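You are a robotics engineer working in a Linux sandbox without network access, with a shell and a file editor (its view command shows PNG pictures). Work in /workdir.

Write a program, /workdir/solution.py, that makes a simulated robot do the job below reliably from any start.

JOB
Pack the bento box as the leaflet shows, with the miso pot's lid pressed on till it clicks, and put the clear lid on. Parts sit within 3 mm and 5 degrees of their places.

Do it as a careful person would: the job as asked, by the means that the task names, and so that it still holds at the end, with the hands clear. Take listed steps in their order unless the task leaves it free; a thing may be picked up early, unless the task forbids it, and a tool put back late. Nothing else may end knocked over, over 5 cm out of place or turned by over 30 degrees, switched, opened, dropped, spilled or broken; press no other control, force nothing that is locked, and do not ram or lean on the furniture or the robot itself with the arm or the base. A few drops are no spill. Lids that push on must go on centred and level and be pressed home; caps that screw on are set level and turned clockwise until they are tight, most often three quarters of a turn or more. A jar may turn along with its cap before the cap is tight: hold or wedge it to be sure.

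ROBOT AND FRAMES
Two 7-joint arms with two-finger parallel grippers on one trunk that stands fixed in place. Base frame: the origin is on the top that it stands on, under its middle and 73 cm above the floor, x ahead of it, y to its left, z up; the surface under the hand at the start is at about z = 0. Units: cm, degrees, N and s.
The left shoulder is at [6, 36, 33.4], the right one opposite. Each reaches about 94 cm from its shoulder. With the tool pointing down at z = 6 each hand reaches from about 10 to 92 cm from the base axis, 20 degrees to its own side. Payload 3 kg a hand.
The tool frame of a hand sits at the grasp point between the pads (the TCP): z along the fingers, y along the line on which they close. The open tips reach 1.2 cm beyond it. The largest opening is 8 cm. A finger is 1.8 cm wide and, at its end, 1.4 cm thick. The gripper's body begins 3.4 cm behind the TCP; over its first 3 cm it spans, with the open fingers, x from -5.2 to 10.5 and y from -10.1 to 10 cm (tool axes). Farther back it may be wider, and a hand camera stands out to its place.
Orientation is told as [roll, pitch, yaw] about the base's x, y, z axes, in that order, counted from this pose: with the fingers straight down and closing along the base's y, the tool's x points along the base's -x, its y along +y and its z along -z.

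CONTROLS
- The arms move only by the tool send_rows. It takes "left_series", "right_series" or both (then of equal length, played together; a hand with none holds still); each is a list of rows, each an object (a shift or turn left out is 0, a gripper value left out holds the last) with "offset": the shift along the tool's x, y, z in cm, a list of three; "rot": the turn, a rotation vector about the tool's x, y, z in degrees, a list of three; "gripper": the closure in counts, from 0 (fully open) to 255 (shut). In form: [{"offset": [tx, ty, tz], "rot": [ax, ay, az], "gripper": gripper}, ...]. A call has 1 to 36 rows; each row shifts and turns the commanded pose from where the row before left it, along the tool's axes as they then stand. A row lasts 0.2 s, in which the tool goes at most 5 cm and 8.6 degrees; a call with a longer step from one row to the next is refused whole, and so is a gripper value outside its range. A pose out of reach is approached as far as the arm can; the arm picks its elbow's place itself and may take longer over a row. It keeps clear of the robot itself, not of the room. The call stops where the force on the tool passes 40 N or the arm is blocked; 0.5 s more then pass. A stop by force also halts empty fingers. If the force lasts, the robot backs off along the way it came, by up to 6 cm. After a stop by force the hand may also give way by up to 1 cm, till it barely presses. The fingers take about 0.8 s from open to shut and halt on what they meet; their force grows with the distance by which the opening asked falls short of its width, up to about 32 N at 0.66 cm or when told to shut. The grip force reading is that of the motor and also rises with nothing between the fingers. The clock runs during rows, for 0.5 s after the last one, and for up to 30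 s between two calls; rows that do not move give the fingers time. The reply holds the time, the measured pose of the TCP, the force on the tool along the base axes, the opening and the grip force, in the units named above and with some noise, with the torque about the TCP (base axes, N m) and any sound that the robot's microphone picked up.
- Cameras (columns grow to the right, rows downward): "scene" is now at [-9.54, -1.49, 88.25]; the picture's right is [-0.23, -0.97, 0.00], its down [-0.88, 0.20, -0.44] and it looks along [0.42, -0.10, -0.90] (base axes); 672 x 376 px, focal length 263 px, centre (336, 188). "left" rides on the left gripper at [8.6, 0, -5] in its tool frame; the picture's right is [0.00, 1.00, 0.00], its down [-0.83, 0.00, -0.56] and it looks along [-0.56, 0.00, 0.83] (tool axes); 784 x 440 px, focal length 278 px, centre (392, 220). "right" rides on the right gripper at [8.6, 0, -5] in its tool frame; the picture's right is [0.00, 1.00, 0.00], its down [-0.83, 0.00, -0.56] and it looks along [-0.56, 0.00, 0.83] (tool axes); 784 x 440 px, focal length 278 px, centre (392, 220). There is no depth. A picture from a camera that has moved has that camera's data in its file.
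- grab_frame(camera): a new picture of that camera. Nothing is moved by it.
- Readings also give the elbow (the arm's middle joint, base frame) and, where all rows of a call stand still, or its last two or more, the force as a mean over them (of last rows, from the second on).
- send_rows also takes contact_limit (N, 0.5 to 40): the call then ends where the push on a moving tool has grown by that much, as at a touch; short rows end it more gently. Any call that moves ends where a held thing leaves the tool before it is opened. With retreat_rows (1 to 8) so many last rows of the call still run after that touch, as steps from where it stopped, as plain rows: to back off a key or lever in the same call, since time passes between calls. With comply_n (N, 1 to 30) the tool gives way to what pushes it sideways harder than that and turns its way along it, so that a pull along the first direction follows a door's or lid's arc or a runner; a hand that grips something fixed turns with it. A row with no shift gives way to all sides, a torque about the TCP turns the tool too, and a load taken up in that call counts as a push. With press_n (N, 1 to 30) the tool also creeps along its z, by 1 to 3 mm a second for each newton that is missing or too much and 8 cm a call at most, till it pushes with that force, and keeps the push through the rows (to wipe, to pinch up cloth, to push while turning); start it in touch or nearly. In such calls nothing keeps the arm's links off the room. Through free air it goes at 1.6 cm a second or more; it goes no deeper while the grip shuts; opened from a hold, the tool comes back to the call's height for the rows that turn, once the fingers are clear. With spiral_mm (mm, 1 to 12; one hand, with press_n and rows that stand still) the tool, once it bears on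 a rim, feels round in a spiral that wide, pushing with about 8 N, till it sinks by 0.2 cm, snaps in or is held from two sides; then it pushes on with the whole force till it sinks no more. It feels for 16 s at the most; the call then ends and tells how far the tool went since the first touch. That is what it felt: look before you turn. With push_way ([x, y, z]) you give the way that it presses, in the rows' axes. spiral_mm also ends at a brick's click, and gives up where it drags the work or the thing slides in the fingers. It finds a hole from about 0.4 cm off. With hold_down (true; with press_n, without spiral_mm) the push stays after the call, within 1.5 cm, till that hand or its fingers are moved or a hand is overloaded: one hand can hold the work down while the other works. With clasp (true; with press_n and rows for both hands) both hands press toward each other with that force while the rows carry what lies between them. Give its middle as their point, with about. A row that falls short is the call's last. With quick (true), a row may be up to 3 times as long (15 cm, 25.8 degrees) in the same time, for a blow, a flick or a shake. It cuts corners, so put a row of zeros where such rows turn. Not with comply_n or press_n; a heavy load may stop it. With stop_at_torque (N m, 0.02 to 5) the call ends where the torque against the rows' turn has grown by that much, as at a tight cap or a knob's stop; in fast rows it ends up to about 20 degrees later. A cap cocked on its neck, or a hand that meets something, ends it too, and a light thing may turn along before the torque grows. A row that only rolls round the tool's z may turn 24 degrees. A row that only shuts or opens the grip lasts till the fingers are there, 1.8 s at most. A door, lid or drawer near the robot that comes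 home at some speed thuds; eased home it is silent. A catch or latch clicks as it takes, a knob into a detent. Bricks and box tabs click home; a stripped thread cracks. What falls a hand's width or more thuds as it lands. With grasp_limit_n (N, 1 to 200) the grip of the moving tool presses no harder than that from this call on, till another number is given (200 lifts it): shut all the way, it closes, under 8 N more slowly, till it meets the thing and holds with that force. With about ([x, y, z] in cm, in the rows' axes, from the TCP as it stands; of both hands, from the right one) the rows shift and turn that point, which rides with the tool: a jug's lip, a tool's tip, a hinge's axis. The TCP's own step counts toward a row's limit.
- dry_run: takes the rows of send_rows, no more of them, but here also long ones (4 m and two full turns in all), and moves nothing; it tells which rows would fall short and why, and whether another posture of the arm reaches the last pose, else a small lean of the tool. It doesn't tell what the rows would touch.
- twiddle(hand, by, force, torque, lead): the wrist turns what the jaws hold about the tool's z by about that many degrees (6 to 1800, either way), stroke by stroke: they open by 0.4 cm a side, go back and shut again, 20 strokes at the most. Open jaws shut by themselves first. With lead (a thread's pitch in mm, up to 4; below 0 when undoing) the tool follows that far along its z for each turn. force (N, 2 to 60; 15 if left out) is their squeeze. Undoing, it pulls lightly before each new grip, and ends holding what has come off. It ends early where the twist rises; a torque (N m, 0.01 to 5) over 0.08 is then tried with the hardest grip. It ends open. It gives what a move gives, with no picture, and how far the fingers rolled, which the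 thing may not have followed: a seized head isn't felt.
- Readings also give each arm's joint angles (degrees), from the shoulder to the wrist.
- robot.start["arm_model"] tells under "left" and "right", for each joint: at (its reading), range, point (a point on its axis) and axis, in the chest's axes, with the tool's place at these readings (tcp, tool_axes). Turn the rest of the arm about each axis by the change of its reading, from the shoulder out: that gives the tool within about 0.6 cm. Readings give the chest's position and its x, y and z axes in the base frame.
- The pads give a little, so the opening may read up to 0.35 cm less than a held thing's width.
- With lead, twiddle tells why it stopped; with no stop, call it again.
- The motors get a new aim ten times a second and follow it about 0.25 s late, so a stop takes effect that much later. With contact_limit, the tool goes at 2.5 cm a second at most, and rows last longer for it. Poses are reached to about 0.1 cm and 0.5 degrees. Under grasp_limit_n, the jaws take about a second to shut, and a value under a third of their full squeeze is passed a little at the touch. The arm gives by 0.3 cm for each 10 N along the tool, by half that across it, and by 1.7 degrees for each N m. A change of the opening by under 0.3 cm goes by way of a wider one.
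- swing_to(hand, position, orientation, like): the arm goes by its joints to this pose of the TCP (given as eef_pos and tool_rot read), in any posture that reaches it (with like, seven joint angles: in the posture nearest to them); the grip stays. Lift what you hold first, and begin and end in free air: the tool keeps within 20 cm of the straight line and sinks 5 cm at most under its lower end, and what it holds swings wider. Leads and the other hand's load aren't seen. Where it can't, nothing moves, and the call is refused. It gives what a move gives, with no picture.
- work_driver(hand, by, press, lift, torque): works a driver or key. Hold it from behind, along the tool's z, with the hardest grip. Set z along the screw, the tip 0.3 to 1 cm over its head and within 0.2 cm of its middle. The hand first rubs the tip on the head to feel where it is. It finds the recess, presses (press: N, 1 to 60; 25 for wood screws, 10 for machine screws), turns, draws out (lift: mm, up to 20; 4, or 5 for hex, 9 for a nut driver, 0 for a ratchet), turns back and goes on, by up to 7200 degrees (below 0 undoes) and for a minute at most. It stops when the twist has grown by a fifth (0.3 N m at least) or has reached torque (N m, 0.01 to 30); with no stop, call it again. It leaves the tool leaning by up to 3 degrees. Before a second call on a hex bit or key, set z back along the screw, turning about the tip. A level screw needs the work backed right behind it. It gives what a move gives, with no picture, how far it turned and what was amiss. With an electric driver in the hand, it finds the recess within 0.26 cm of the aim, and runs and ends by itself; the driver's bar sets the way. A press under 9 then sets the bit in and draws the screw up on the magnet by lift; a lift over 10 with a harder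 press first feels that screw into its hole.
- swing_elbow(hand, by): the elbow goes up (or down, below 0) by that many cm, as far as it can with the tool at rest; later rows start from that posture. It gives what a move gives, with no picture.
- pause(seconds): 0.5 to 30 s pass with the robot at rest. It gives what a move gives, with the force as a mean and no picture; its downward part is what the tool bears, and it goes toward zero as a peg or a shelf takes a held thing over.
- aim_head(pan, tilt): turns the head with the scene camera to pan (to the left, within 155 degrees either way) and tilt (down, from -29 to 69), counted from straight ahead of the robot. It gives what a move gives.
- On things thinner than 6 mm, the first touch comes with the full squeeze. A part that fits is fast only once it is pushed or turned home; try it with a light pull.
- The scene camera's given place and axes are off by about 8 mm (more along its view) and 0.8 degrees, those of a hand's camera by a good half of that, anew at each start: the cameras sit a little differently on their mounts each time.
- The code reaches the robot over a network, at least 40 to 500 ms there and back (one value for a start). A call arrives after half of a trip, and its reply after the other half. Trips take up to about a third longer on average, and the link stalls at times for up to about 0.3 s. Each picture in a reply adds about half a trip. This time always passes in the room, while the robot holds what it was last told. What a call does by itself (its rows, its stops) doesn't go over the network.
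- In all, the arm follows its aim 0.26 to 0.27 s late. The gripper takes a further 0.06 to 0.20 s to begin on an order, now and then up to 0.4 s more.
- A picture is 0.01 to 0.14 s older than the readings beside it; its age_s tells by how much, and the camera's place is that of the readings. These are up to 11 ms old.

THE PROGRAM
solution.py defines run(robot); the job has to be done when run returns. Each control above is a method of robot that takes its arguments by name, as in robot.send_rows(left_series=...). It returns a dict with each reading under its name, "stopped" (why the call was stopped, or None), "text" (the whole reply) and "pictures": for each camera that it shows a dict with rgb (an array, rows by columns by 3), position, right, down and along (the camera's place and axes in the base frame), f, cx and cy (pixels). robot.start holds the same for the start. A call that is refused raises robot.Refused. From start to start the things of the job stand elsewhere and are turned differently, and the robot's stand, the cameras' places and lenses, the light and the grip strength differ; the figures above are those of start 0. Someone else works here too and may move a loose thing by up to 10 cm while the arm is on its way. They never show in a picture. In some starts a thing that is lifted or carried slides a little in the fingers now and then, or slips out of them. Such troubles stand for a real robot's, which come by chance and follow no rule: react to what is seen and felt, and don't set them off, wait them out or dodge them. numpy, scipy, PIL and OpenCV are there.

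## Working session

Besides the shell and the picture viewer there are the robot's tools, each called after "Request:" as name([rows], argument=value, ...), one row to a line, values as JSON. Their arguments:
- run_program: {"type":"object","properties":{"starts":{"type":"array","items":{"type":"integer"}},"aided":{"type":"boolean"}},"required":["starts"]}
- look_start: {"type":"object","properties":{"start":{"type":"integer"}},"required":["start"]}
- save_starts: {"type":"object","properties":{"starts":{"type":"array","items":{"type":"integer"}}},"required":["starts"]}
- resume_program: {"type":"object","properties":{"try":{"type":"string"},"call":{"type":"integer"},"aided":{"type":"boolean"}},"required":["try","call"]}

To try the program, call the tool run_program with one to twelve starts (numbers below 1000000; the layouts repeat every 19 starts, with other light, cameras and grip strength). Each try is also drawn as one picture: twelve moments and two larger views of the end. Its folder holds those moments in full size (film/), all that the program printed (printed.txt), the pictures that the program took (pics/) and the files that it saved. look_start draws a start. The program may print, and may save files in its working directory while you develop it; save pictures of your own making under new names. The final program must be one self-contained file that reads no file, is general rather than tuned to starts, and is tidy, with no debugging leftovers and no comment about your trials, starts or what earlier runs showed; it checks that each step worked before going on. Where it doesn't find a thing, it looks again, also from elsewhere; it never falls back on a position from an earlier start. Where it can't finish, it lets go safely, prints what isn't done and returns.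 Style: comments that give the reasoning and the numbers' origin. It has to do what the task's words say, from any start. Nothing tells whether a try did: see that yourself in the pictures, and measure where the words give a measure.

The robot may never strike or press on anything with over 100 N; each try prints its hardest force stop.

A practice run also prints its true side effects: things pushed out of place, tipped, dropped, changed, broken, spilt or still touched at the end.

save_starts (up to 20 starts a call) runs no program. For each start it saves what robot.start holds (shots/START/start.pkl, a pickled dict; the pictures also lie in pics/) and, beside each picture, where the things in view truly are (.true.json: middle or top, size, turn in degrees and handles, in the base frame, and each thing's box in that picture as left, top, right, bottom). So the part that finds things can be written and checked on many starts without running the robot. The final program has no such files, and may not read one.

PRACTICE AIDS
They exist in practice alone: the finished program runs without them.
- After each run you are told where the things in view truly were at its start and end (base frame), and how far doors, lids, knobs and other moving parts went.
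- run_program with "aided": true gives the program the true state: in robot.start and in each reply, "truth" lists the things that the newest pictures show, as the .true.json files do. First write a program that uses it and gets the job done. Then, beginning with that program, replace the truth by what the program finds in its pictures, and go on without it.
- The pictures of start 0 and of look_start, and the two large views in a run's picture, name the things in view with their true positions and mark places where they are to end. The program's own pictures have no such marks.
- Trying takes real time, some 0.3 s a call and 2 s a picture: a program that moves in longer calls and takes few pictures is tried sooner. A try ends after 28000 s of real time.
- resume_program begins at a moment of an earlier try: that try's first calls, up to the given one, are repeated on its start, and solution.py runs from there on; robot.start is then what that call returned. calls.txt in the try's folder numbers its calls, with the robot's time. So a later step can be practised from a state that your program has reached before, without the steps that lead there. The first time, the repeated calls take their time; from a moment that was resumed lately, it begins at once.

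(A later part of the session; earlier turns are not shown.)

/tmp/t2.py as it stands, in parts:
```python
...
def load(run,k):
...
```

Request:
run_program(starts=[159,160,161,162,163,164,165,166,167,168,169,170], aided=false)

```text
start 159: the program ran to its end; ended at 715 s after 482 calls; force stops 0; side effects: none; picture: runs/060_start159/film.png
truly, at the start (base frame, cm): bento box middle [29.1, -3.8, 2.4], turned -94.0 degrees; long divider middle [42.9, -36.2, 2.9], turned -60.0 degrees; short divider middle [39.8, -38.0, 2.9], turned -60.0 degrees; rice roll middle [43.1, 32.8, 2.3], turned -76.0 degrees; rice roll middle [44.6, 26.5, 2.3], turned -76.0 degrees; rice roll middle [46.2, 20.2, 2.3], turned -76.0 degrees; omelette slice middle [36.7, 24.6, 2.0], turned -76.0 degrees; omelette slice middle [38.2, 18.3, 2.0], turned -76.0 degrees; sushi roll middle [29.6, 22.9, 2.1], turned -76.0 degrees; sushi roll middle [31.1, 16.6, 2.1], turned -76.0 degrees; cherry tomato middle [28.0, 29.4, 2.1], turned -76.0 degrees; meatball middle [35.1, 31.1, 2.2], turned -76.0 degrees; green side cup middle [44.1, 6.0, 1.0], turned -101.0 degrees; orange side cup middle [50.1, -7.4, 1.0], turned -90.0 degrees; miso pot middle [42.4, -7.2, 1.3], turned -103.0 degrees; bento lid middle [23.1, -33.0, 1.7], turned -90.0 degrees
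truly, at the end (base frame, cm): bento box middle [28.3, -4.2, 2.4], turned -95.0 degrees; long divider middle [28.3, -4.2, 2.4], turned -95.0 degrees; short divider middle [28.3, -4.2, 2.4], turned -5.0 degrees; rice roll middle [33.1, -2.2, 2.0], turned -95.0 degrees; rice roll middle [33.4, 1.4, 2.0], turned -96.0 degrees; rice roll middle [33.7, 4.9, 2.0], turned -95.0 degrees; omelette slice middle [24.3, 0.0, 1.7], turned -95.0 degrees; omelette slice middle [24.8, 4.6, 1.7], turned -94.0 degrees; sushi roll middle [23.3, -9.6, 1.8], turned -98.0 degrees; sushi roll middle [23.6, -6.2, 1.8], turned -95.0 degrees; cherry tomato middle [32.5, -7.8, 2.2], turned -80.0 degrees; meatball middle [31.8, -13.2, 2.3], turned -82.0 degrees; green side cup middle [32.5, -7.8, 1.5], turned -62.0 degrees; orange side cup middle [31.9, -13.3, 1.5], turned -36.0 degrees; miso pot middle [22.8, -13.4, 1.8], turned -139.0 degrees; bento lid middle [28.4, -4.2, 5.5], turned -95.0 degrees

start 160: the program ran to its end; ended at 721 s after 473 calls; force stops 0; side effects: none; picture: runs/060_start160/film.png
truly, at the start (base frame, cm): bento box middle [27.6, -3.3, 2.4], turned -88.0 degrees; long divider middle [50.1, -37.2, 2.9], turned -87.0 degrees; short divider middle [46.5, -37.4, 2.9], turned -87.0 degrees; rice roll middle [38.2, 29.8, 2.3], turned -99.0 degrees; rice roll middle [37.2, 23.4, 2.3], turned -99.0 degrees; rice roll middle [36.2, 17.0, 2.3], turned -99.0 degrees; omelette slice middle [29.1, 24.7, 2.0], turned -99.0 degrees; omelette slice middle [28.1, 18.3, 2.0], turned -99.0 degrees; sushi roll middle [21.9, 25.8, 2.1], turned -99.0 degrees; sushi roll middle [20.8, 19.4, 2.1], turned -99.0 degrees; cherry tomato middle [22.9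, 32.4, 2.1], turned -99.0 degrees; meatball middle [30.1, 31.3, 2.2], turned -99.0 degrees; green side cup middle [42.8, 7.2, 1.0], turned -77.0 degrees; orange side cup middle [42.9, -1.3, 1.0], turned -112.0 degrees; miso pot middle [48.7, -10.6, 1.3], turned -73.0 degrees; bento lid middle [30.0, -35.8, 1.7], turned -99.0 degrees
truly, at the end (base frame, cm): bento box middle [27.3, -3.8, 2.4], turned -87.0 degrees; long divider middle [27.3, -3.7, 2.4], turned -87.0 degrees; short divider middle [27.2, -3.8, 2.4], turned 3.0 degrees; rice roll middle [31.7, -1.3, 2.0], turned -86.0 degrees; rice roll middle [31.5, 2.4, 2.0], turned -87.0 degrees; rice roll middle [31.4, 6.1, 2.0], turned -87.0 degrees; omelette slice middle [22.7, -0.3, 1.7], turned -87.0 degrees; omelette slice middle [22.4, 4.3, 1.7], turned -88.0 degrees; sushi roll middle [23.0, -10.0, 1.8], turned -87.0 degrees; sushi roll middle [22.9, -6.5, 1.8], turned -88.0 degrees; cherry tomato middle [31.8, -6.9, 2.2], turned -170.0 degrees; meatball middle [32.0, -12.3, 2.3], turned -97.0 degrees; green side cup middle [31.8, -6.8, 1.5], turned -74.0 degrees; orange side cup middle [32.0, -12.3, 1.5], turned -110.0 degrees; miso pot middle [23.1, -13.5, 1.8], turned -145.0 degrees; bento lid middle [27.2, -3.9, 5.5], turned -87.0 degrees

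start 161: the program ran to its end; ended at 676 s after 457 calls; force stops 0; side effects: none; picture: runs/060_start161/film.png
truly, at the start (base frame, cm): bento box middle [29.4, -3.2, 2.4], turned -100.0 degrees; long divider middle [47.9, -37.8, 2.9], turned -64.0 degrees; short divider middle [44.7, -39.4, 2.9], turned -64.0 degrees; rice roll middle [41.3, 33.1, 2.3], turned -89.0 degrees; rice roll middle [41.4, 26.6, 2.3], turned -89.0 degrees; rice roll middle [41.5, 20.1, 2.3], turned -89.0 degrees; omelette slice middle [33.2, 26.5, 2.0], turned -89.0 degrees; omelette slice middle [33.3, 20.0, 2.0], turned -89.0 degrees; sushi roll middle [25.9, 26.4, 2.1], turned -89.0 degrees; sushi roll middle [26.0, 19.9, 2.1], turned -89.0 degrees; cherry tomato middle [25.8, 33.1, 2.1], turned -89.0 degrees; meatball middle [33.1, 33.2, 2.2], turned -89.0 degrees; green side cup middle [47.0, 7.6, 1.0], turned -98.0 degrees; orange side cup middle [49.1, -1.9, 1.0], turned -93.0 degrees; miso pot middle [47.6, -7.8, 1.3], turned -94.0 degrees; bento lid middle [24.2, -33.9, 1.7], turned -93.0 degrees
truly, at the end (base frame, cm): bento box middle [29.0, -3.8, 2.4], turned -99.0 degrees; long divider middle [29.0, -3.7, 2.4], turned -99.0 degrees; short divider middle [29.0, -3.8, 2.4], turned -9.0 degrees; rice roll middle [33.9, -2.0, 2.0], turned -99.0 degrees; rice roll middle [34.4, 1.4, 2.0], turned -99.0 degrees; rice roll middle [35.0, 5.0, 2.0], turned -99.0 degrees; omelette slice middle [25.2, 0.6, 1.7], turned -99.0 degrees; omelette slice middle [25.9, 5.1, 1.7], turned -99.0 degrees; sushi roll middle [23.7, -8.9, 1.8], turned -98.0 degrees; sushi roll middle [24.3, -5.4, 1.8], turned -99.0 degrees; cherry tomato middle [33.0, -7.7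, 2.2], turned -143.0 degrees; meatball middle [32.2, -13.1, 2.3], turned -79.0 degrees; green side cup middle [32.9, -7.7, 1.5], turned -107.0 degrees; orange side cup middle [32.1, -13.1, 1.5], turned -46.0 degrees; miso pot middle [23.1, -12.6, 1.8], turned -163.0 degrees; bento lid middle [29.1, -3.8, 5.5], turned -99.0 degrees

start 162: the program ran to its end; ended at 1024 s after 589 calls; force stops 0; side effects: none; picture: runs/060_start162/film.png
truly, at the start (base frame, cm): bento box middle [29.0, 5.7, 2.4], turned -82.0 degrees; long divider middle [45.5, -22.7, 2.9], turned -84.0 degrees; short divider middle [41.9, -23.0, 2.9], turned -84.0 degrees; rice roll middle [35.6, 42.2, 2.3], turned -84.0 degrees; rice roll middle [36.3, 35.8, 2.3], turned -84.0 degrees; rice roll middle [36.9, 29.3, 2.3], turned -84.0 degrees; omelette slice middle [28.1, 34.9, 2.0], turned -84.0 degrees; omelette slice middle [28.8, 28.5, 2.0], turned -84.0 degrees; sushi roll middle [20.8, 34.2, 2.1], turned -84.0 degrees; sushi roll middle [21.5, 27.7, 2.1], turned -84.0 degrees; meatball middle [27.4, 41.6, 2.2], turned -84.0 degrees; green side cup middle [46.4, 19.3, 1.0], turned -107.0 degrees; orange side cup middle [46.2, 10.0, 1.0], turned -85.0 degrees; miso pot middle [44.3, 2.8, 1.3], turned -92.0 degrees; bento lid middle [23.2, -26.7, 1.7], turned -96.0 degrees; pot lid middle [46.8, -3.1, 0.6], turned 120.0 degrees
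truly, at the end (base frame, cm): bento box middle [29.2, 4.9, 2.4], turned -83.0 degrees; long divider middle [29.2, 4.9, 2.4], turned -83.0 degrees; short divider middle [29.2, 5.0, 2.4], turned -173.0 degrees; rice roll middle [33.3, 7.8, 2.0], turned -83.0 degrees; rice roll middle [32.8, 11.4, 2.0], turned -82.0 degrees; rice roll middle [32.5, 15.1, 2.0], turned -83.0 degrees; omelette slice middle [24.2, 8.1, 1.7], turned -83.0 degrees; omelette slice middle [23.8, 12.6, 1.7], turned -83.0 degrees; sushi roll middle [25.4, -1.5, 1.8], turned -82.0 degrees; sushi roll middle [25.1, 2.0, 1.8], turned -82.0 degrees; cherry tomato middle [33.9, 2.3, 2.2], turned -121.0 degrees; meatball middle [34.8, -3.1, 2.3], turned -77.0 degrees; green side cup middle [34.0, 2.3, 1.5], turned -99.0 degrees; orange side cup middle [34.7, -3.0, 1.5], turned -93.0 degrees; miso pot middle [25.9, -5.2, 1.8], turned -100.0 degrees; bento lid middle [29.2, 4.9, 5.5], turned -83.0 degrees

start 163: the program ran to its end; ended at 1229 s after 780 calls; force stops 0; side effects: none; picture: runs/060_start163/film.png
truly, at the start (base frame, cm): bento box middle [27.2, -4.5, 2.4], turned -98.0 degrees; long divider middle [48.3, -36.3, 2.9], turned -97.0 degrees; short divider middle [44.8, -35.9, 2.9], turned -97.0 degrees; rice roll middle [35.8, 29.8, 2.3], turned -93.0 degrees; rice roll middle [35.4, 23.3, 2.3], turned -93.0 degrees; rice roll middle [35.1, 16.8, 2.3], turned -93.0 degrees; omelette slice middle [27.2, 23.7, 2.0], turned -93.0 degrees; omelette slice middle [26.9, 17.2, 2.0], turned -93.0 degrees; sushi roll middle [19.9, 24.1, 2.1], turned -93.0 degrees; sushi roll middle [19.6, 17.6, 2.1], turned -93.0 degrees; cherry tomato middle [20.3, 30.8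, 2.1], turned -93.0 degrees; meatball middle [27.6, 30.4, 2.2], turned -93.0 degrees; green side cup middle [49.6, 5.3, 1.0], turned -102.0 degrees; orange side cup middle [42.9, -1.8, 1.0], turned -83.0 degrees; miso pot middle [44.7, -9.5, 1.3], turned -59.0 degrees; bento lid middle [27.2, -37.6, 1.7], turned -90.0 degrees
truly, at the end (base frame, cm): bento box middle [26.4, -4.5, 2.4], turned -98.0 degrees; long divider middle [26.4, -4.5, 2.4], turned -98.0 degrees; short divider middle [26.4, -4.5, 2.4], turned -8.0 degrees; rice roll middle [31.2, -2.8, 2.0], turned -98.0 degrees; rice roll middle [31.6, 0.8, 2.0], turned -98.0 degrees; rice roll middle [32.1, 4.4, 2.0], turned -98.0 degrees; omelette slice middle [22.6, -0.3, 1.7], turned -98.0 degrees; omelette slice middle [23.2, 4.3, 1.7], turned -98.0 degrees; sushi roll middle [21.1, -9.9, 1.8], turned -97.0 degrees; sushi roll middle [21.6, -6.2, 1.8], turned -96.0 degrees; cherry tomato middle [30.4, -8.3, 2.2], turned -101.0 degrees; meatball middle [29.5, -13.8, 2.2], turned -85.0 degrees; green side cup middle [30.5, -8.3, 1.5], turned -49.0 degrees; orange side cup middle [29.6, -13.8, 1.5], turned -76.0 degrees; miso pot middle [20.5, -13.6, 1.8], turned -52.0 degrees; bento lid middle [26.4, -4.5, 5.5], turned -98.0 degrees

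start 164: the program ran to its end; ended at 1088 s after 662 calls; force stops 0; side effects: none; picture: runs/060_start164/film.png
truly, at the start (base frame, cm): bento box middle [30.2, -5.0, 2.4], turned -86.0 degrees; long divider middle [50.0, -37.1, 2.9], turned -87.0 degrees; short divider middle [46.4, -37.3, 2.9], turned -87.0 degrees; rice roll middle [32.2, 27.5, 2.3], turned -94.0 degrees; rice roll middle [31.7, 21.0, 2.3], turned -94.0 degrees; rice roll middle [31.3, 14.5, 2.3], turned -94.0 degrees; omelette slice middle [23.6, 21.5, 2.0], turned -94.0 degrees; omelette slice middle [23.1, 15.0, 2.0], turned -94.0 degrees; sushi roll middle [16.3, 22.0, 2.1], turned -94.0 degrees; sushi roll middle [15.9, 15.5, 2.1], turned -94.0 degrees; cherry tomato middle [16.7, 28.7, 2.1], turned -94.0 degrees; meatball middle [24.0, 28.2, 2.2], turned -94.0 degrees; green side cup middle [41.8, 12.9, 1.0], turned -118.0 degrees; orange side cup middle [45.2, -0.6, 1.0], turned -76.0 degrees; miso pot middle [44.1, -9.8, 1.3], turned -66.0 degrees; bento lid middle [28.5, -36.5, 1.7], turned -73.0 degrees
truly, at the end (base frame, cm): bento box middle [29.9, -5.5, 2.4], turned -85.0 degrees; long divider middle [29.9, -5.5, 2.4], turned -85.0 degrees; short divider middle [29.9, -5.5, 2.4], turned -175.0 degrees; rice roll middle [34.2, -2.8, 2.0], turned -85.0 degrees; rice roll middle [34.0, 0.8, 2.0], turned -85.0 degrees; rice roll middle [33.5, 4.4, 2.0], turned -85.0 degrees; omelette slice middle [25.2, -2.2, 1.7], turned -85.0 degrees; omelette slice middle [24.8, 2.4, 1.7], turned -86.0 degrees; sushi roll middle [26.0, -11.8, 1.8], turned -86.0 degrees; sushi roll middle [25.7, -8.3, 1.8], turned -85.0 degrees; cherry tomato middle [34.8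, -8.3, 2.2], turned -134.0 degrees; meatball middle [35.1, -13.8, 2.2], turned -59.0 degrees; green side cup middle [34.6, -8.4, 1.5], turned -113.0 degrees; orange side cup middle [35.2, -13.8, 1.5], turned -51.0 degrees; miso pot middle [26.1, -15.5, 1.8], turned -17.0 degrees; bento lid middle [29.9, -5.5, 5.5], turned -85.0 degrees

start 165: the program ran to its end; ended at 842 s after 576 calls; force stops 0; side effects: none; picture: runs/060_start165/film.png
truly, at the start (base frame, cm): bento box middle [25.7, -4.0, 2.4], turned -82.0 degrees; long divider middle [49.1, -33.5, 2.9], turned -90.0 degrees; short divider middle [45.5, -33.5, 2.9], turned -90.0 degrees; rice roll middle [34.1, 32.0, 2.3], turned -99.0 degrees; rice roll middle [33.1, 25.5, 2.3], turned -99.0 degrees; rice roll middle [32.0, 19.1, 2.3], turned -99.0 degrees; omelette slice middle [25.0, 26.8, 2.0], turned -99.0 degrees; omelette slice middle [23.9, 20.4, 2.0], turned -99.0 degrees; sushi roll middle [17.8, 28.0, 2.1], turned -99.0 degrees; sushi roll middle [16.7, 21.5, 2.1], turned -99.0 degrees; cherry tomato middle [18.8, 34.6, 2.1], turned -99.0 degrees; meatball middle [26.0, 33.4, 2.2], turned -99.0 degrees; green side cup middle [46.0, 11.9, 1.0], turned -84.0 degrees; orange side cup middle [48.6, -0.6, 1.0], turned -90.0 degrees; miso pot middle [41.9, -7.7, 1.3], turned -74.0 degrees; bento lid middle [27.1, -35.5, 1.7], turned -120.0 degrees
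truly, at the end (base frame, cm): bento box middle [26.0, -4.6, 2.4], turned -80.0 degrees; long divider middle [26.0, -4.6, 2.4], turned -80.0 degrees; short divider middle [26.0, -4.6, 2.4], turned -170.0 degrees; rice roll middle [30.0, -1.3, 2.0], turned -80.0 degrees; rice roll middle [29.4, 2.2, 2.0], turned -80.0 degrees; rice roll middle [28.7, 5.7, 2.0], turned -80.0 degrees; omelette slice middle [21.0, -1.6, 1.7], turned -80.0 degrees; omelette slice middle [20.2, 3.0, 1.7], turned -80.0 degrees; sushi roll middle [22.6, -11.3, 1.8], turned -82.0 degrees; sushi roll middle [22.1, -7.5, 1.8], turned -80.0 degrees; cherry tomato middle [31.0, -6.9, 2.2], turned -134.0 degrees; meatball middle [31.8, -12.4, 2.3], turned -134.0 degrees; green side cup middle [31.0, -7.1, 1.5], turned -89.0 degrees; orange side cup middle [31.9, -12.3, 1.5], turned -5.0 degrees; bento lid middle [26.0, -4.6, 5.5], turned -80.0 degrees; pot lid middle [23.3, -14.9, 3.1], turned 31.0 degrees

start 166: the program ran to its end; ended at 826 s after 487 calls; force stops 0; side effects: none; picture: runs/060_start166/film.png
truly, at the start (base frame, cm): bento box middle [25.6, -3.5, 2.4], turned -83.0 degrees; long divider middle [48.9, -34.9, 2.9], turned -91.0 degrees; short divider middle [45.3, -34.9, 2.9], turned -91.0 degrees; rice roll middle [35.3, 32.6, 2.3], turned -95.0 degrees; rice roll middle [34.8, 26.1, 2.3], turned -95.0 degrees; rice roll middle [34.2, 19.6, 2.3], turned -95.0 degrees; omelette slice middle [26.6, 26.8, 2.0], turned -95.0 degrees; omelette slice middle [26.0, 20.3, 2.0], turned -95.0 degrees; sushi roll middle [19.3, 27.5, 2.1], turned -95.0 degrees; sushi roll middle [18.8, 21.0, 2.1], turned -95.0 degrees; cherry tomato middle [19.9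, 34.1, 2.1], turned -95.0 degrees; meatball middle [27.2, 33.5, 2.2], turned -95.0 degrees; green side cup middle [47.2, 7.0, 1.0], turned -108.0 degrees; orange side cup middle [45.4, -3.5, 1.0], turned -57.0 degrees; miso pot middle [40.6, -10.5, 1.3], turned -101.0 degrees; bento lid middle [26.8, -37.4, 1.7], turned -115.0 degrees
truly, at the end (base frame, cm): bento box middle [25.1, -4.2, 2.4], turned -83.0 degrees; long divider middle [25.1, -4.2, 2.4], turned -82.0 degrees; short divider middle [25.1, -4.2, 2.4], turned -173.0 degrees; rice roll middle [29.3, -1.2, 2.0], turned -82.0 degrees; rice roll middle [28.9, 2.4, 2.0], turned -82.0 degrees; rice roll middle [28.3, 5.9, 2.0], turned -83.0 degrees; omelette slice middle [20.2, -1.0, 1.7], turned -83.0 degrees; omelette slice middle [19.6, 3.6, 1.7], turned -83.0 degrees; sushi roll middle [21.5, -10.8, 1.8], turned -82.0 degrees; sushi roll middle [21.0, -7.1, 1.8], turned -82.0 degrees; cherry tomato middle [30.0, -6.8, 2.2], turned -132.0 degrees; meatball middle [30.7, -12.1, 2.3], turned -118.0 degrees; green side cup middle [30.1, -6.9, 1.5], turned -41.0 degrees; orange side cup middle [30.7, -12.2, 1.5], turned -95.0 degrees; miso pot middle [21.8, -14.3, 1.8], turned -78.0 degrees; bento lid middle [25.2, -4.1, 5.5], turned -82.0 degrees

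start 167: the program ran to its end; ended at 1038 s after 610 calls; force stops 0; side effects: none; picture: runs/060_start167/film.png
truly, at the start (base frame, cm): bento box middle [31.4, -0.4, 2.4], turned -92.0 degrees; long divider middle [49.6, -38.5, 2.9], turned -84.0 degrees; short divider middle [46.0, -38.8, 2.9], turned -84.0 degrees; rice roll middle [42.3, 32.1, 2.3], turned -89.0 degrees; rice roll middle [42.4, 25.6, 2.3], turned -89.0 degrees; rice roll middle [42.5, 19.1, 2.3], turned -89.0 degrees; omelette slice middle [34.2, 25.4, 2.0], turned -89.0 degrees; omelette slice middle [34.3, 18.9, 2.0], turned -89.0 degrees; sushi roll middle [26.9, 25.3, 2.1], turned -89.0 degrees; sushi roll middle [27.0, 18.8, 2.1], turned -89.0 degrees; cherry tomato middle [26.8, 32.0, 2.1], turned -89.0 degrees; meatball middle [34.1, 32.1, 2.2], turned -89.0 degrees; green side cup middle [47.6, 7.7, 1.0], turned -76.0 degrees; orange side cup middle [47.3, -2.1, 1.0], turned -61.0 degrees; miso pot middle [48.0, -10.6, 1.3], turned -86.0 degrees; bento lid middle [30.1, -37.0, 1.7], turned -88.0 degrees
truly, at the end (base frame, cm): bento box middle [30.9, -1.1, 2.4], turned -92.0 degrees; long divider middle [30.9, -1.1, 2.4], turned -92.0 degrees; short divider middle [30.9, -1.1, 2.4], turned -1.0 degrees; rice roll middle [35.4, 1.2, 2.0], turned -91.0 degrees; rice roll middle [35.5, 4.7, 2.0], turned -91.0 degrees; rice roll middle [35.7, 8.3, 2.0], turned -91.0 degrees; omelette slice middle [26.5, 2.9, 1.7], turned -92.0 degrees; omelette slice middle [26.6, 7.3, 1.7], turned -92.0 degrees; sushi roll middle [26.2, -7.0, 1.8], turned -91.0 degrees; sushi roll middle [26.3, -3.5, 1.8], turned -91.0 degrees; cherry tomato middle [35.3, -4.6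, 2.2], turned -121.0 degrees; meatball middle [35.1, -9.8, 2.3], turned -90.0 degrees; green side cup middle [35.2, -4.5, 1.5], turned -69.0 degrees; orange side cup middle [35.2, -9.9, 1.5], turned -16.0 degrees; bento lid middle [30.9, -1.1, 5.5], turned -92.0 degrees; pot lid middle [26.3, -10.6, 3.1], turned 103.0 degrees

start 168: the program ran to its end; ended at 1149 s after 828 calls; force stops 0; side effects: none; picture: runs/060_start168/film.png
truly, at the start (base frame, cm): bento box middle [30.0, -3.3, 2.4], turned -85.0 degrees; long divider middle [49.6, -36.5, 2.9], turned -92.0 degrees; short divider middle [46.0, -36.4, 2.9], turned -92.0 degrees; rice roll middle [39.1, 27.8, 2.3], turned -125.0 degrees; rice roll middle [35.4, 22.5, 2.3], turned -125.0 degrees; rice roll middle [31.7, 17.2, 2.3], turned -125.0 degrees; omelette slice middle [28.6, 27.2, 2.0], turned -125.0 degrees; omelette slice middle [24.9, 21.8, 2.0], turned -125.0 degrees; sushi roll middle [22.6, 31.3, 2.1], turned -125.0 degrees; sushi roll middle [18.9, 26.0, 2.1], turned -125.0 degrees; cherry tomato middle [26.5, 36.8, 2.1], turned -125.0 degrees; meatball middle [32.5, 32.7, 2.2], turned -125.0 degrees; green side cup middle [46.5, 6.9, 1.0], turned -81.0 degrees; orange side cup middle [45.2, -0.7, 1.0], turned -91.0 degrees; miso pot middle [46.4, -10.3, 1.3], turned -82.0 degrees; bento lid middle [29.5, -31.9, 1.7], turned -98.0 degrees
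truly, at the end (base frame, cm): bento box middle [29.6, -3.6, 2.4], turned -86.0 degrees; long divider middle [29.6, -3.6, 2.4], turned -86.0 degrees; short divider middle [29.6, -3.5, 2.4], turned -176.0 degrees; rice roll middle [34.0, -0.8, 2.0], turned -86.0 degrees; rice roll middle [33.6, 2.8, 2.0], turned -85.0 degrees; rice roll middle [33.3, 6.3, 2.0], turned -85.0 degrees; omelette slice middle [24.9, -0.2, 1.7], turned -86.0 degrees; omelette slice middle [24.6, 4.4, 1.7], turned -86.0 degrees; sushi roll middle [25.5, -9.9, 1.8], turned -86.0 degrees; sushi roll middle [25.2, -6.3, 1.8], turned -85.0 degrees; cherry tomato middle [34.2, -6.4, 2.2], turned -164.0 degrees; meatball middle [34.5, -11.9, 2.2], turned -74.0 degrees; green side cup middle [34.3, -6.5, 1.5], turned -2.0 degrees; orange side cup middle [34.7, -11.8, 1.5], turned -29.0 degrees; miso pot middle [25.8, -13.6, 1.8], turned 168.0 degrees; bento lid middle [29.6, -3.6, 5.5], turned -86.0 degrees

start 169: the program ran to its end; ended at 767 s after 495 calls; force stops 0; side effects: none; picture: runs/060_start169/film.png
truly, at the start (base frame, cm): bento box middle [30.6, -14.1, 2.4], turned -92.0 degrees; long divider middle [52.1, -47.0, 2.9], turned -120.0 degrees; short divider middle [49.0, -45.3, 2.9], turned -120.0 degrees; rice roll middle [32.5, 20.5, 2.3], turned -103.0 degrees; rice roll middle [31.0, 14.2, 2.3], turned -103.0 degrees; rice roll middle [29.6, 7.8, 2.3], turned -103.0 degrees; omelette slice middle [23.0, 16.0, 2.0], turned -103.0 degrees; omelette slice middle [21.6, 9.7, 2.0], turned -103.0 degrees; sushi roll middle [15.9, 17.6, 2.1], turned -103.0 degrees; sushi roll middle [14.5, 11.3, 2.1], turned -103.0 degrees; cherry tomato middle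 [17.4, 24.1, 2.1], turned -103.0 degrees; meatball middle [24.5, 22.5, 2.2], turned -103.0 degrees; green side cup middle [45.2, -2.8, 1.0], turned -93.0 degrees; orange side cup middle [45.3, -10.7, 1.0], turned -103.0 degrees; miso pot middle [43.7, -19.7, 1.3], turned -66.0 degrees; bento lid middle [30.2, -44.9, 1.7], turned -90.0 degrees
truly, at the end (base frame, cm): bento box middle [30.1, -14.5, 2.4], turned -91.0 degrees; long divider middle [30.2, -14.5, 2.4], turned -91.0 degrees; short divider middle [30.1, -14.5, 2.4], turned 179.0 degrees; rice roll middle [34.7, -12.2, 2.0], turned -91.0 degrees; rice roll middle [34.8, -8.6, 2.0], turned -92.0 degrees; rice roll middle [34.9, -5.0, 2.0], turned -91.0 degrees; omelette slice middle [25.8, -10.8, 1.7], turned -91.0 degrees; omelette slice middle [25.9, -6.2, 1.7], turned -91.0 degrees; sushi roll middle [25.5, -20.5, 1.8], turned -90.0 degrees; sushi roll middle [25.6, -16.8, 1.8], turned -91.0 degrees; cherry tomato middle [34.5, -17.9, 2.2], turned -149.0 degrees; meatball middle [34.4, -23.3, 2.3], turned -104.0 degrees; green side cup middle [34.5, -18.0, 1.5], turned -49.0 degrees; orange side cup middle [34.4, -23.3, 1.5], turned -59.0 degrees; miso pot middle [25.4, -24.0, 1.8], turned -22.0 degrees; bento lid middle [30.2, -14.5, 5.5], turned -91.0 degrees

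start 170: the program ran to its end; ended at 720 s after 515 calls; force stops 0; side effects: none; picture: runs/060_start170/film.png
truly, at the start (base frame, cm): bento box middle [28.2, -4.8, 2.4], turned -86.0 degrees; long divider middle [48.8, -37.4, 2.9], turned -96.0 degrees; short divider middle [45.2, -37.0, 2.9], turned -96.0 degrees; rice roll middle [33.3, 28.0, 2.3], turned -98.0 degrees; rice roll middle [32.4, 21.6, 2.3], turned -98.0 degrees; rice roll middle [31.4, 15.2, 2.3], turned -98.0 degrees; omelette slice middle [24.2, 22.8, 2.0], turned -98.0 degrees; omelette slice middle [23.3, 16.3, 2.0], turned -98.0 degrees; sushi roll middle [17.0, 23.8, 2.1], turned -98.0 degrees; sushi roll middle [16.1, 17.4, 2.1], turned -98.0 degrees; cherry tomato middle [18.0, 30.5, 2.1], turned -98.0 degrees; meatball middle [25.2, 29.4, 2.2], turned -98.0 degrees; green side cup middle [44.6, 9.4, 1.0], turned -69.0 degrees; orange side cup middle [47.4, -3.3, 1.0], turned -85.0 degrees; miso pot middle [49.1, -10.6, 1.3], turned -73.0 degrees; bento lid middle [29.7, -34.1, 1.7], turned -85.0 degrees
truly, at the end (base frame, cm): bento box middle [28.2, -5.2, 2.4], turned -86.0 degrees; long divider middle [28.2, -5.2, 2.4], turned -86.0 degrees; short divider middle [28.2, -5.2, 2.4], turned -176.0 degrees; rice roll middle [32.5, -2.4, 2.0], turned -86.0 degrees; rice roll middle [32.1, 1.1, 2.0], turned -86.0 degrees; rice roll middle [32.1, 4.7, 2.0], turned -87.0 degrees; omelette slice middle [23.5, -1.8, 1.7], turned -87.0 degrees; omelette slice middle [23.2, 2.8, 1.7], turned -86.0 degrees; sushi roll middle [24.2, -11.5, 1.8], turned -89.0 degrees; sushi roll middle [23.9, -7.9, 1.8], turned -86.0 degrees; cherry tomato middle [33.0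, -8.1, 2.2], turned -140.0 degrees; meatball middle [33.1, -13.5, 2.3], turned -125.0 degrees; green side cup middle [32.9, -8.2, 1.5], turned -65.0 degrees; orange side cup middle [33.1, -13.6, 1.5], turned -21.0 degrees; miso pot middle [24.3, -15.1, 1.8], turned -144.0 degrees; bento lid middle [28.2, -5.2, 5.5], turned -86.0 degrees
```

```bash
cd /workdir && cp solution.py /tmp/solution_safe_060.py && python3 tools/check.py <<'E'
159: 28.3 -4.2 -95|33.1 -2.2 -95|33.4 1.4 -96|33.7 4.9 -95|24.3 0.0 -95|24.8 4.6 -94|23.3 -9.6 -98|23.6 -6.2 -95|32.5 -7.8|31.8 -13.2|32.5 -7.8|31.9 -13.3|22.8 -13.4|28.4 -4.2 -95
160: 27.3 -3.8 -87|31.7 -1.3 -86|31.5 2.4 -87|31.4 6.1 -87|22.7 -0.3 -87|22.4 4.3 -88|23.0 -10.0 -87|22.9 -6.5 -88|31.8 -6.9|32.0 -12.3|31.8 -6.8|32.0 -12.3|23.1 -13.5|27.2 -3.9 -87
161: 29.0 -3.8 -99|33.9 -2.0 -99|34.4 1.4 -99|35.0 5.0 -99|25.2 0.6 -99|25.9 5.1 -99|23.7 -8.9 -98|24.3 -5.4 -99|33.0 -7.7|32.2 -13.1|32.9 -7.7|32.1 -13.1|23.1 -12.6|29.1 -3.8 -99
162: 29.2 4.9 -83|33.3 7.8 -83|32.8 11.4 -82|32.5 15.1 -83|24.2 8.1 -83|23.8 12.6 -83|25.4 -1.5 -82|25.1 2.0 -82|33.9 2.3|34.8 -3.1|34.0 2.3|34.7 -3.0|25.9 -5.2|29.2 4.9 -83
163: 26.4 -4.5 -98|31.2 -2.8 -98|31.6 0.8 -98|32.1 4.4 -98|22.6 -0.3 -98|23.2 4.3 -98|21.1 -9.9 -97|21.6 -6.2 -96|30.4 -8.3|29.5 -13.8|30.5 -8.3|29.6 -13.8|20.5 -13.6|26.4 -4.5 -98
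164: 29.9 -5.5 -85|34.2 -2.8 -85|34.0 0.8 -85|33.5 4.4 -85|25.2 -2.2 -85|24.8 2.4 -86|26.0 -11.8 -86|25.7 -8.3 -85|34.8 -8.3|35.1 -13.8|34.6 -8.4|35.2 -13.8|26.1 -15.5|29.9 -5.5 -85
165: 26.0 -4.6 -80|30.0 -1.3 -80|29.4 2.2 -80|28.7 5.7 -80|21.0 -1.6 -80|20.2 3.0 -80|22.6 -11.3 -82|22.1 -7.5 -80|31.0 -6.9|31.8 -12.4|31.0 -7.1|31.9 -12.3|23.3 -14.9|26.0 -4.6 -80
166: 25.1 -4.2 -83|29.3 -1.2 -82|28.9 2.4 -82|28.3 5.9 -83|20.2 -1.0 -83|19.6 3.6 -83|21.5 -10.8 -82|21.0 -7.1 -82|30.0 -6.8|30.7 -12.1|30.1 -6.9|30.7 -12.2|21.8 -14.3|25.2 -4.1 -82
167: 30.9 -1.1 -92|35.4 1.2 -91|35.5 4.7 -91|35.7 8.3 -91|26.5 2.9 -92|26.6 7.3 -92|26.2 -7.0 -91|26.3 -3.5 -91|35.3 -4.6|35.1 -9.8|35.2 -4.5|35.2 -9.9|26.3 -10.6|30.9 -1.1 -92
168: 29.6 -3.6 -86|34.0 -0.8 -86|33.6 2.8 -85|33.3 6.3 -85|24.9 -0.2 -86|24.6 4.4 -86|25.5 -9.9 -86|25.2 -6.3 -85|34.2 -6.4|34.5 -11.9|34.3 -6.5|34.7 -11.8|25.8 -13.6|29.6 -3.6 -86
169: 30.1 -14.5 -91|34.7 -12.2 -91|34.8 -8.6 -92|34.9 -5.0 -91|25.8 -10.8 -91|25.9 -6.2 -91|25.5 -20.5 -90|25.6 -16.8 -91|34.5 -17.9|34.4 -23.3|34.5 -18.0|34.4 -23.3|25.4 -24.0|30.2 -14.5 -91
170: 28.2 -5.2 -86|32.5 -2.4 -86|32.1 1.1 -86|32.1 4.7 -87|23.5 -1.8 -87|23.2 2.8 -86|24.2 -11.5 -89|23.9 -7.9 -86|33.0 -8.1|33.1 -13.5|32.9 -8.2|33.1 -13.6|24.3 -15.1|28.2 -5.2 -86
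E
cat tools/check.py; for s in $(seq 159 170); do echo "$s printed: $(wc -c < runs/060_start$s/printed.txt) bytes; $(cmp runs/060_start$s/solution.py solution.py && echo same)"; done; ls runs/060_start159 runs/060_start159/film; head -3 runs/060_start168/calls.txt; python3 -c "
from PIL import Image;import glob
for f in sorted(glob.glob('runs/060_start159/film/*'))+['runs/060_start159/film.png']: 
    try: print(f,Image.open(f).size)
    except Exception as e: pass"
```

```text
import sys,numpy as np
# lines: start: box x y yaw | rice x y yaw *3 | omelette x y yaw *2 | sushi x y yaw *2 | tomato x y | meat x y | green x y | orange x y | pot x y | lid x y yaw
P=dict(rice=[(-2.4,4.5),(-6,4.5),(-9.6,4.5)],om=[(-3.7,-4.5),(-8.3,-4.5)],su=[(6,-4.5),(2.4,-4.5)],tom=[(3.3,4.5)],meat=[(8.7,4.5)],gr=[(3.3,4.5)],ora=[(8.7,4.5)],pot=[(9.6,-4.5)],lid=[(0,0)])
for line in sys.stdin:
    if not line.strip(): continue
    n,rest=line.split(':');G=[np.array(g.split(),float) for g in rest.split('|')]
    best=None
    for dy in np.linspace(-.5,.5,11):
        b=G[0].copy();b[2]+=dy;c,s=np.cos(np.radians(b[2])),np.sin(np.radians(b[2]));out=[]
        for (k,pl),g in zip(P.items(),G[1:]):
            g=g.reshape(len(pl),-1)
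            for v in g:
                if np.isnan(v[0]): continue
                d=v[:2]-b[:2];r=np.array([c*d[0]+s*d[1],c*d[1]-s*d[0]])
                out.append((k,min(np.hypot(*(r-p)) for p in pl),abs(v[2]-b[2]) if len(v)>2 else 0))
        q=sum(o[1]**2 for o in out)
        if best is None or q<best[0]: best=(q,out)
    out=best[1];print(n,[(o[0],round(o[1],2)) for o in sorted(out,key=lambda o:-o[1])[:3]],'turn %.1f'%max(o[2] for o in out))
159 printed: 0 bytes; same
160 printed: 0 bytes; same
161 printed: 0 bytes; same
162 printed: 0 bytes; same
163 printed: 0 bytes; same
164 printed: 0 bytes; same
165 printed: 0 bytes; same
166 printed: 0 bytes; same
167 printed: 0 bytes; same
168 printed: 0 bytes; same
169 printed: 0 bytes; same
170 printed: 0 bytes; same
runs/060_start159:
calls.txt
film
film.png
pics
printed.txt
solution.py

runs/060_start159/film:
00_0s.png
01_23s.png
02_73s.png
03_98s.png
04_123s.png
05_175s.png
06_220s.png
07_309s.png
08_383s.png
09_480s.png
10_659s.png
11_715s.png
1 1.7 s swing_to
2 2.7 s send_rows
3 4.5 s send_rows
runs/060_start159/film/00_0s.png (640, 400)
runs/060_start159/film/01_23s.png (640, 400)
runs/060_start159/film/02_73s.png (640, 400)
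runs/060_start159/film/03_98s.png (640, 400)
runs/060_start159/film/04_123s.png (640, 400)
runs/060_start159/film/05_175s.png (640, 400)
runs/060_start159/film/06_220s.png (640, 400)
runs/060_start159/film/07_309s.png (640, 400)
runs/060_start159/film/08_383s.png (640, 400)
runs/060_start159/film/09_480s.png (640, 400)
runs/060_start159/film/10_659s.png (640, 400)
runs/060_start159/film/11_715s.png (640, 400)
runs/060_start159/film.png (1280, 1000)Traceback (most recent call last):
  File "/workdir/tools/check.py", line 11, in <module>
    g=g.reshape(len(pl),-1)
ValueError: cannot reshape array of size 3 into shape (2,newaxis)
```

View /workdir/runs/060_start163/film.png

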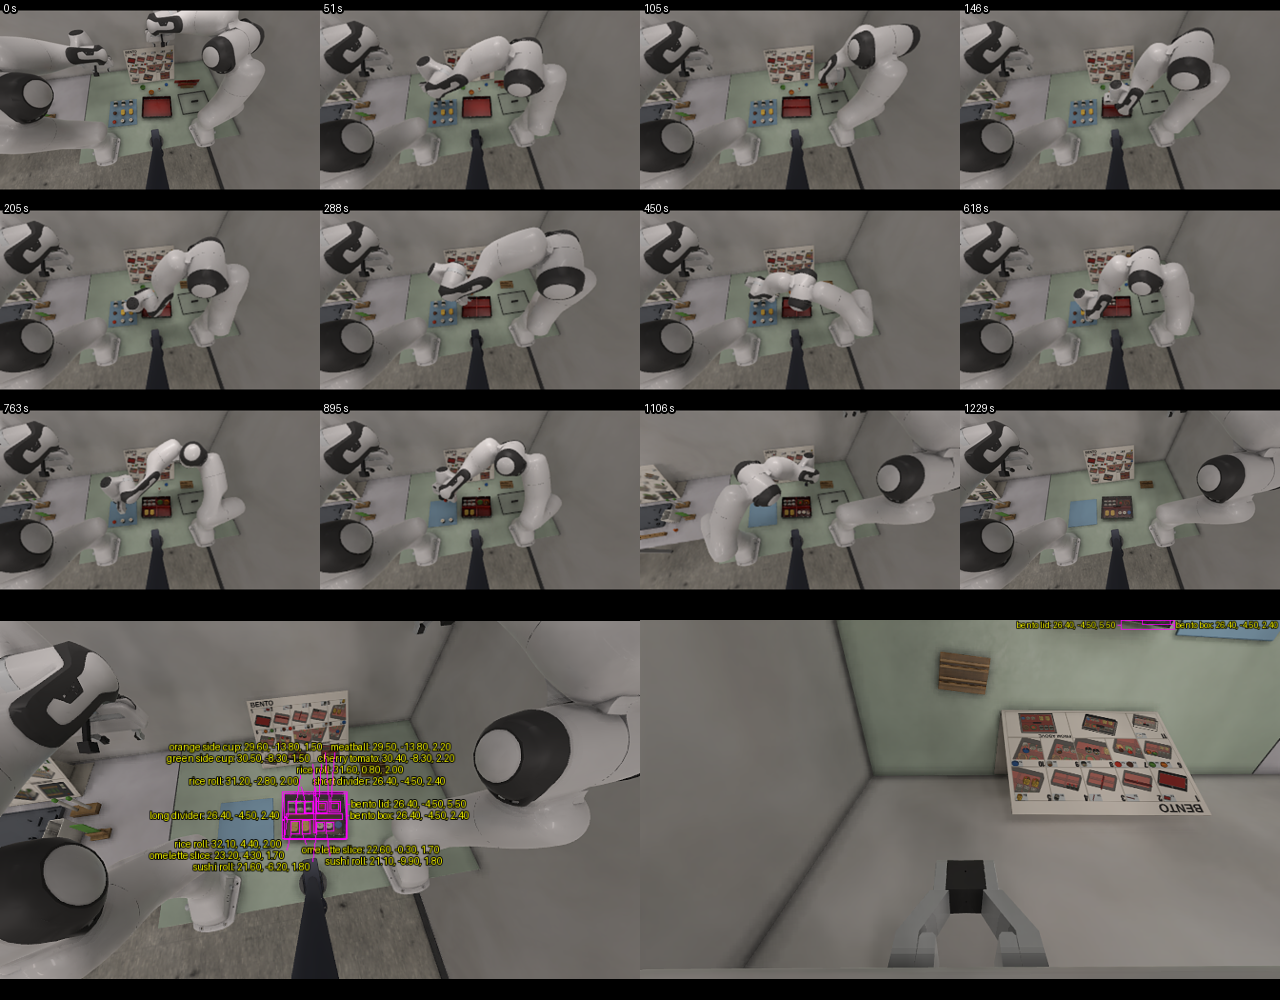

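```bash
cd /workdir && cat > /tmp/e060.txt <<'E'
159: 28.3 -4.2 -95|33.1 -2.2 -95 33.4 1.4 -96 33.7 4.9 -95|24.3 0.0 -95 24.8 4.6 -94|23.3 -9.6 -98 23.6 -6.2 -95|32.5 -7.8|31.8 -13.2|32.5 -7.8|31.9 -13.3|22.8 -13.4|28.4 -4.2 -95
160: 27.3 -3.8 -87|31.7 -1.3 -86 31.5 2.4 -87 31.4 6.1 -87|22.7 -0.3 -87 22.4 4.3 -88|23.0 -10.0 -87 22.9 -6.5 -88|31.8 -6.9|32.0 -12.3|31.8 -6.8|32.0 -12.3|23.1 -13.5|27.2 -3.9 -87
161: 29.0 -3.8 -99|33.9 -2.0 -99 34.4 1.4 -99 35.0 5.0 -99|25.2 0.6 -99 25.9 5.1 -99|23.7 -8.9 -98 24.3 -5.4 -99|33.0 -7.7|32.2 -13.1|32.9 -7.7|32.1 -13.1|23.1 -12.6|29.1 -3.8 -99
162: 29.2 4.9 -83|33.3 7.8 -83 32.8 11.4 -82 32.5 15.1 -83|24.2 8.1 -83 23.8 12.6 -83|25.4 -1.5 -82 25.1 2.0 -82|33.9 2.3|34.8 -3.1|34.0 2.3|34.7 -3.0|25.9 -5.2|29.2 4.9 -83
163: 26.4 -4.5 -98|31.2 -2.8 -98 31.6 0.8 -98 32.1 4.4 -98|22.6 -0.3 -98 23.2 4.3 -98|21.1 -9.9 -97 21.6 -6.2 -96|30.4 -8.3|29.5 -13.8|30.5 -8.3|29.6 -13.8|20.5 -13.6|26.4 -4.5 -98
164: 29.9 -5.5 -85|34.2 -2.8 -85 34.0 0.8 -85 33.5 4.4 -85|25.2 -2.2 -85 24.8 2.4 -86|26.0 -11.8 -86 25.7 -8.3 -85|34.8 -8.3|35.1 -13.8|34.6 -8.4|35.2 -13.8|26.1 -15.5|29.9 -5.5 -85
165: 26.0 -4.6 -80|30.0 -1.3 -80 29.4 2.2 -80 28.7 5.7 -80|21.0 -1.6 -80 20.2 3.0 -80|22.6 -11.3 -82 22.1 -7.5 -80|31.0 -6.9|31.8 -12.4|31.0 -7.1|31.9 -12.3|23.3 -14.9|26.0 -4.6 -80
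166: 25.1 -4.2 -83|29.3 -1.2 -82 28.9 2.4 -82 28.3 5.9 -83|20.2 -1.0 -83 19.6 3.6 -83|21.5 -10.8 -82 21.0 -7.1 -82|30.0 -6.8|30.7 -12.1|30.1 -6.9|30.7 -12.2|21.8 -14.3|25.2 -4.1 -82
167: 30.9 -1.1 -92|35.4 1.2 -91 35.5 4.7 -91 35.7 8.3 -91|26.5 2.9 -92 26.6 7.3 -92|26.2 -7.0 -91 26.3 -3.5 -91|35.3 -4.6|35.1 -9.8|35.2 -4.5|35.2 -9.9|26.3 -10.6|30.9 -1.1 -92
168: 29.6 -3.6 -86|34.0 -0.8 -86 33.6 2.8 -85 33.3 6.3 -85|24.9 -0.2 -86 24.6 4.4 -86|25.5 -9.9 -86 25.2 -6.3 -85|34.2 -6.4|34.5 -11.9|34.3 -6.5|34.7 -11.8|25.8 -13.6|29.6 -3.6 -86
169: 30.1 -14.5 -91|34.7 -12.2 -91 34.8 -8.6 -92 34.9 -5.0 -91|25.8 -10.8 -91 25.9 -6.2 -91|25.5 -20.5 -90 25.6 -16.8 -91|34.5 -17.9|34.4 -23.3|34.5 -18.0|34.4 -23.3|25.4 -24.0|30.2 -14.5 -91
170: 28.2 -5.2 -86|32.5 -2.4 -86 32.1 1.1 -86 32.1 4.7 -87|23.5 -1.8 -87 23.2 2.8 -86|24.2 -11.5 -89 23.9 -7.9 -86|33.0 -8.1|33.1 -13.5|32.9 -8.2|33.1 -13.6|24.3 -15.1|28.2 -5.2 -86
E
python3 tools/check.py < /tmp/e060.txt | sed 's/np.float64//g'
python3 - <<'E'
import glob,json,numpy as np,cv2
from PIL import Image,ImageDraw
box={int(l.split(':')[0]):np.array(l.split(':')[1].split('|')[0].split(),float) for l in open('/tmp/e060.txt')}
tiles=[]
for s,b in box.items():
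    fs=sorted(glob.glob(f'/workdir/runs/060_start{s}/pics/*_right.json')+glob.glob(f'/workdir/runs/060_start{s}/pics/*_left.json'))
    c,sn=np.cos(np.radians(b[2])),np.sin(np.radians(b[2]))
    u,v=np.meshgrid(np.linspace(-13.5,13.5,420),np.linspace(10.5,-10.5,326))
    P=np.stack([b[0]+c*u-sn*v,b[1]+sn*u+c*v,0*u+3],-1)
    for f in fs[::-1]:
        j=json.load(open(f));
        if 'position' not in j: j=j.get('camera',j)
        p=np.array(j['position']);d=P-p;z=d@np.array(j['along'])
        if p[2]<14 or np.hypot(*(p[:2]-b[:2]))>9: continue
        x=j['cx']+j['f']*(d@np.array(j['right']))/z;y=j['cy']+j['f']*(d@np.array(j['down']))/z
        im=np.array(Image.open(f[:-5]+'.png').convert('RGB'))
        t=Image.fromarray(cv2.remap(im,x.astype('f4'),y.astype('f4'),cv2.INTER_LINEAR));ImageDraw.Draw(t).text((4,2),f'{s} {f.split("/")[-1]} of {fs[-1].split("/")[-1]}',fill='yellow');tiles.append(t);break
W=Image.new('RGB',(420*4,326*3))
for k,t in enumerate(tiles): W.paste(t,(420*(k%4),326*(k//4)))
W.save('/workdir/view/end060.png');print(len(tiles))
E
```

```text
159 [('om', (0.21)), ('meat', (0.17)), ('om', (0.15))] turn 2.5
160 [('meat', (0.18)), ('ora', (0.18)), ('gr', (0.17))] turn 1.5
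161 [('su', (0.15)), ('rice', (0.15)), ('su', (0.14))] turn 0.9
162 [('tom', (0.21)), ('ora', (0.18)), ('su', (0.15))] turn 0.8
163 [('pot', (0.24)), ('om', (0.17)), ('meat', (0.16))] turn 2.0
164 [('tom', (0.18)), ('pot', (0.13)), ('rice', (0.13))] turn 0.8
165 [('su', (0.27)), ('om', (0.21)), ('tom', (0.18))] turn 1.9
166 [('om', (0.15)), ('meat', (0.15)), ('lid', (0.14))] turn 0.6
167 [('om', (0.18)), ('pot', (0.15)), ('meat', (0.13))] turn 0.5
168 [('meat', (0.22)), ('tom', (0.21)), ('ora', (0.16))] turn 0.9
169 [('om', (0.15)), ('om', (0.14)), ('su', (0.12))] turn 1.4
170 [('rice', (0.19)), ('meat', (0.19)), ('ora', (0.17))] turn 2.8
12
```

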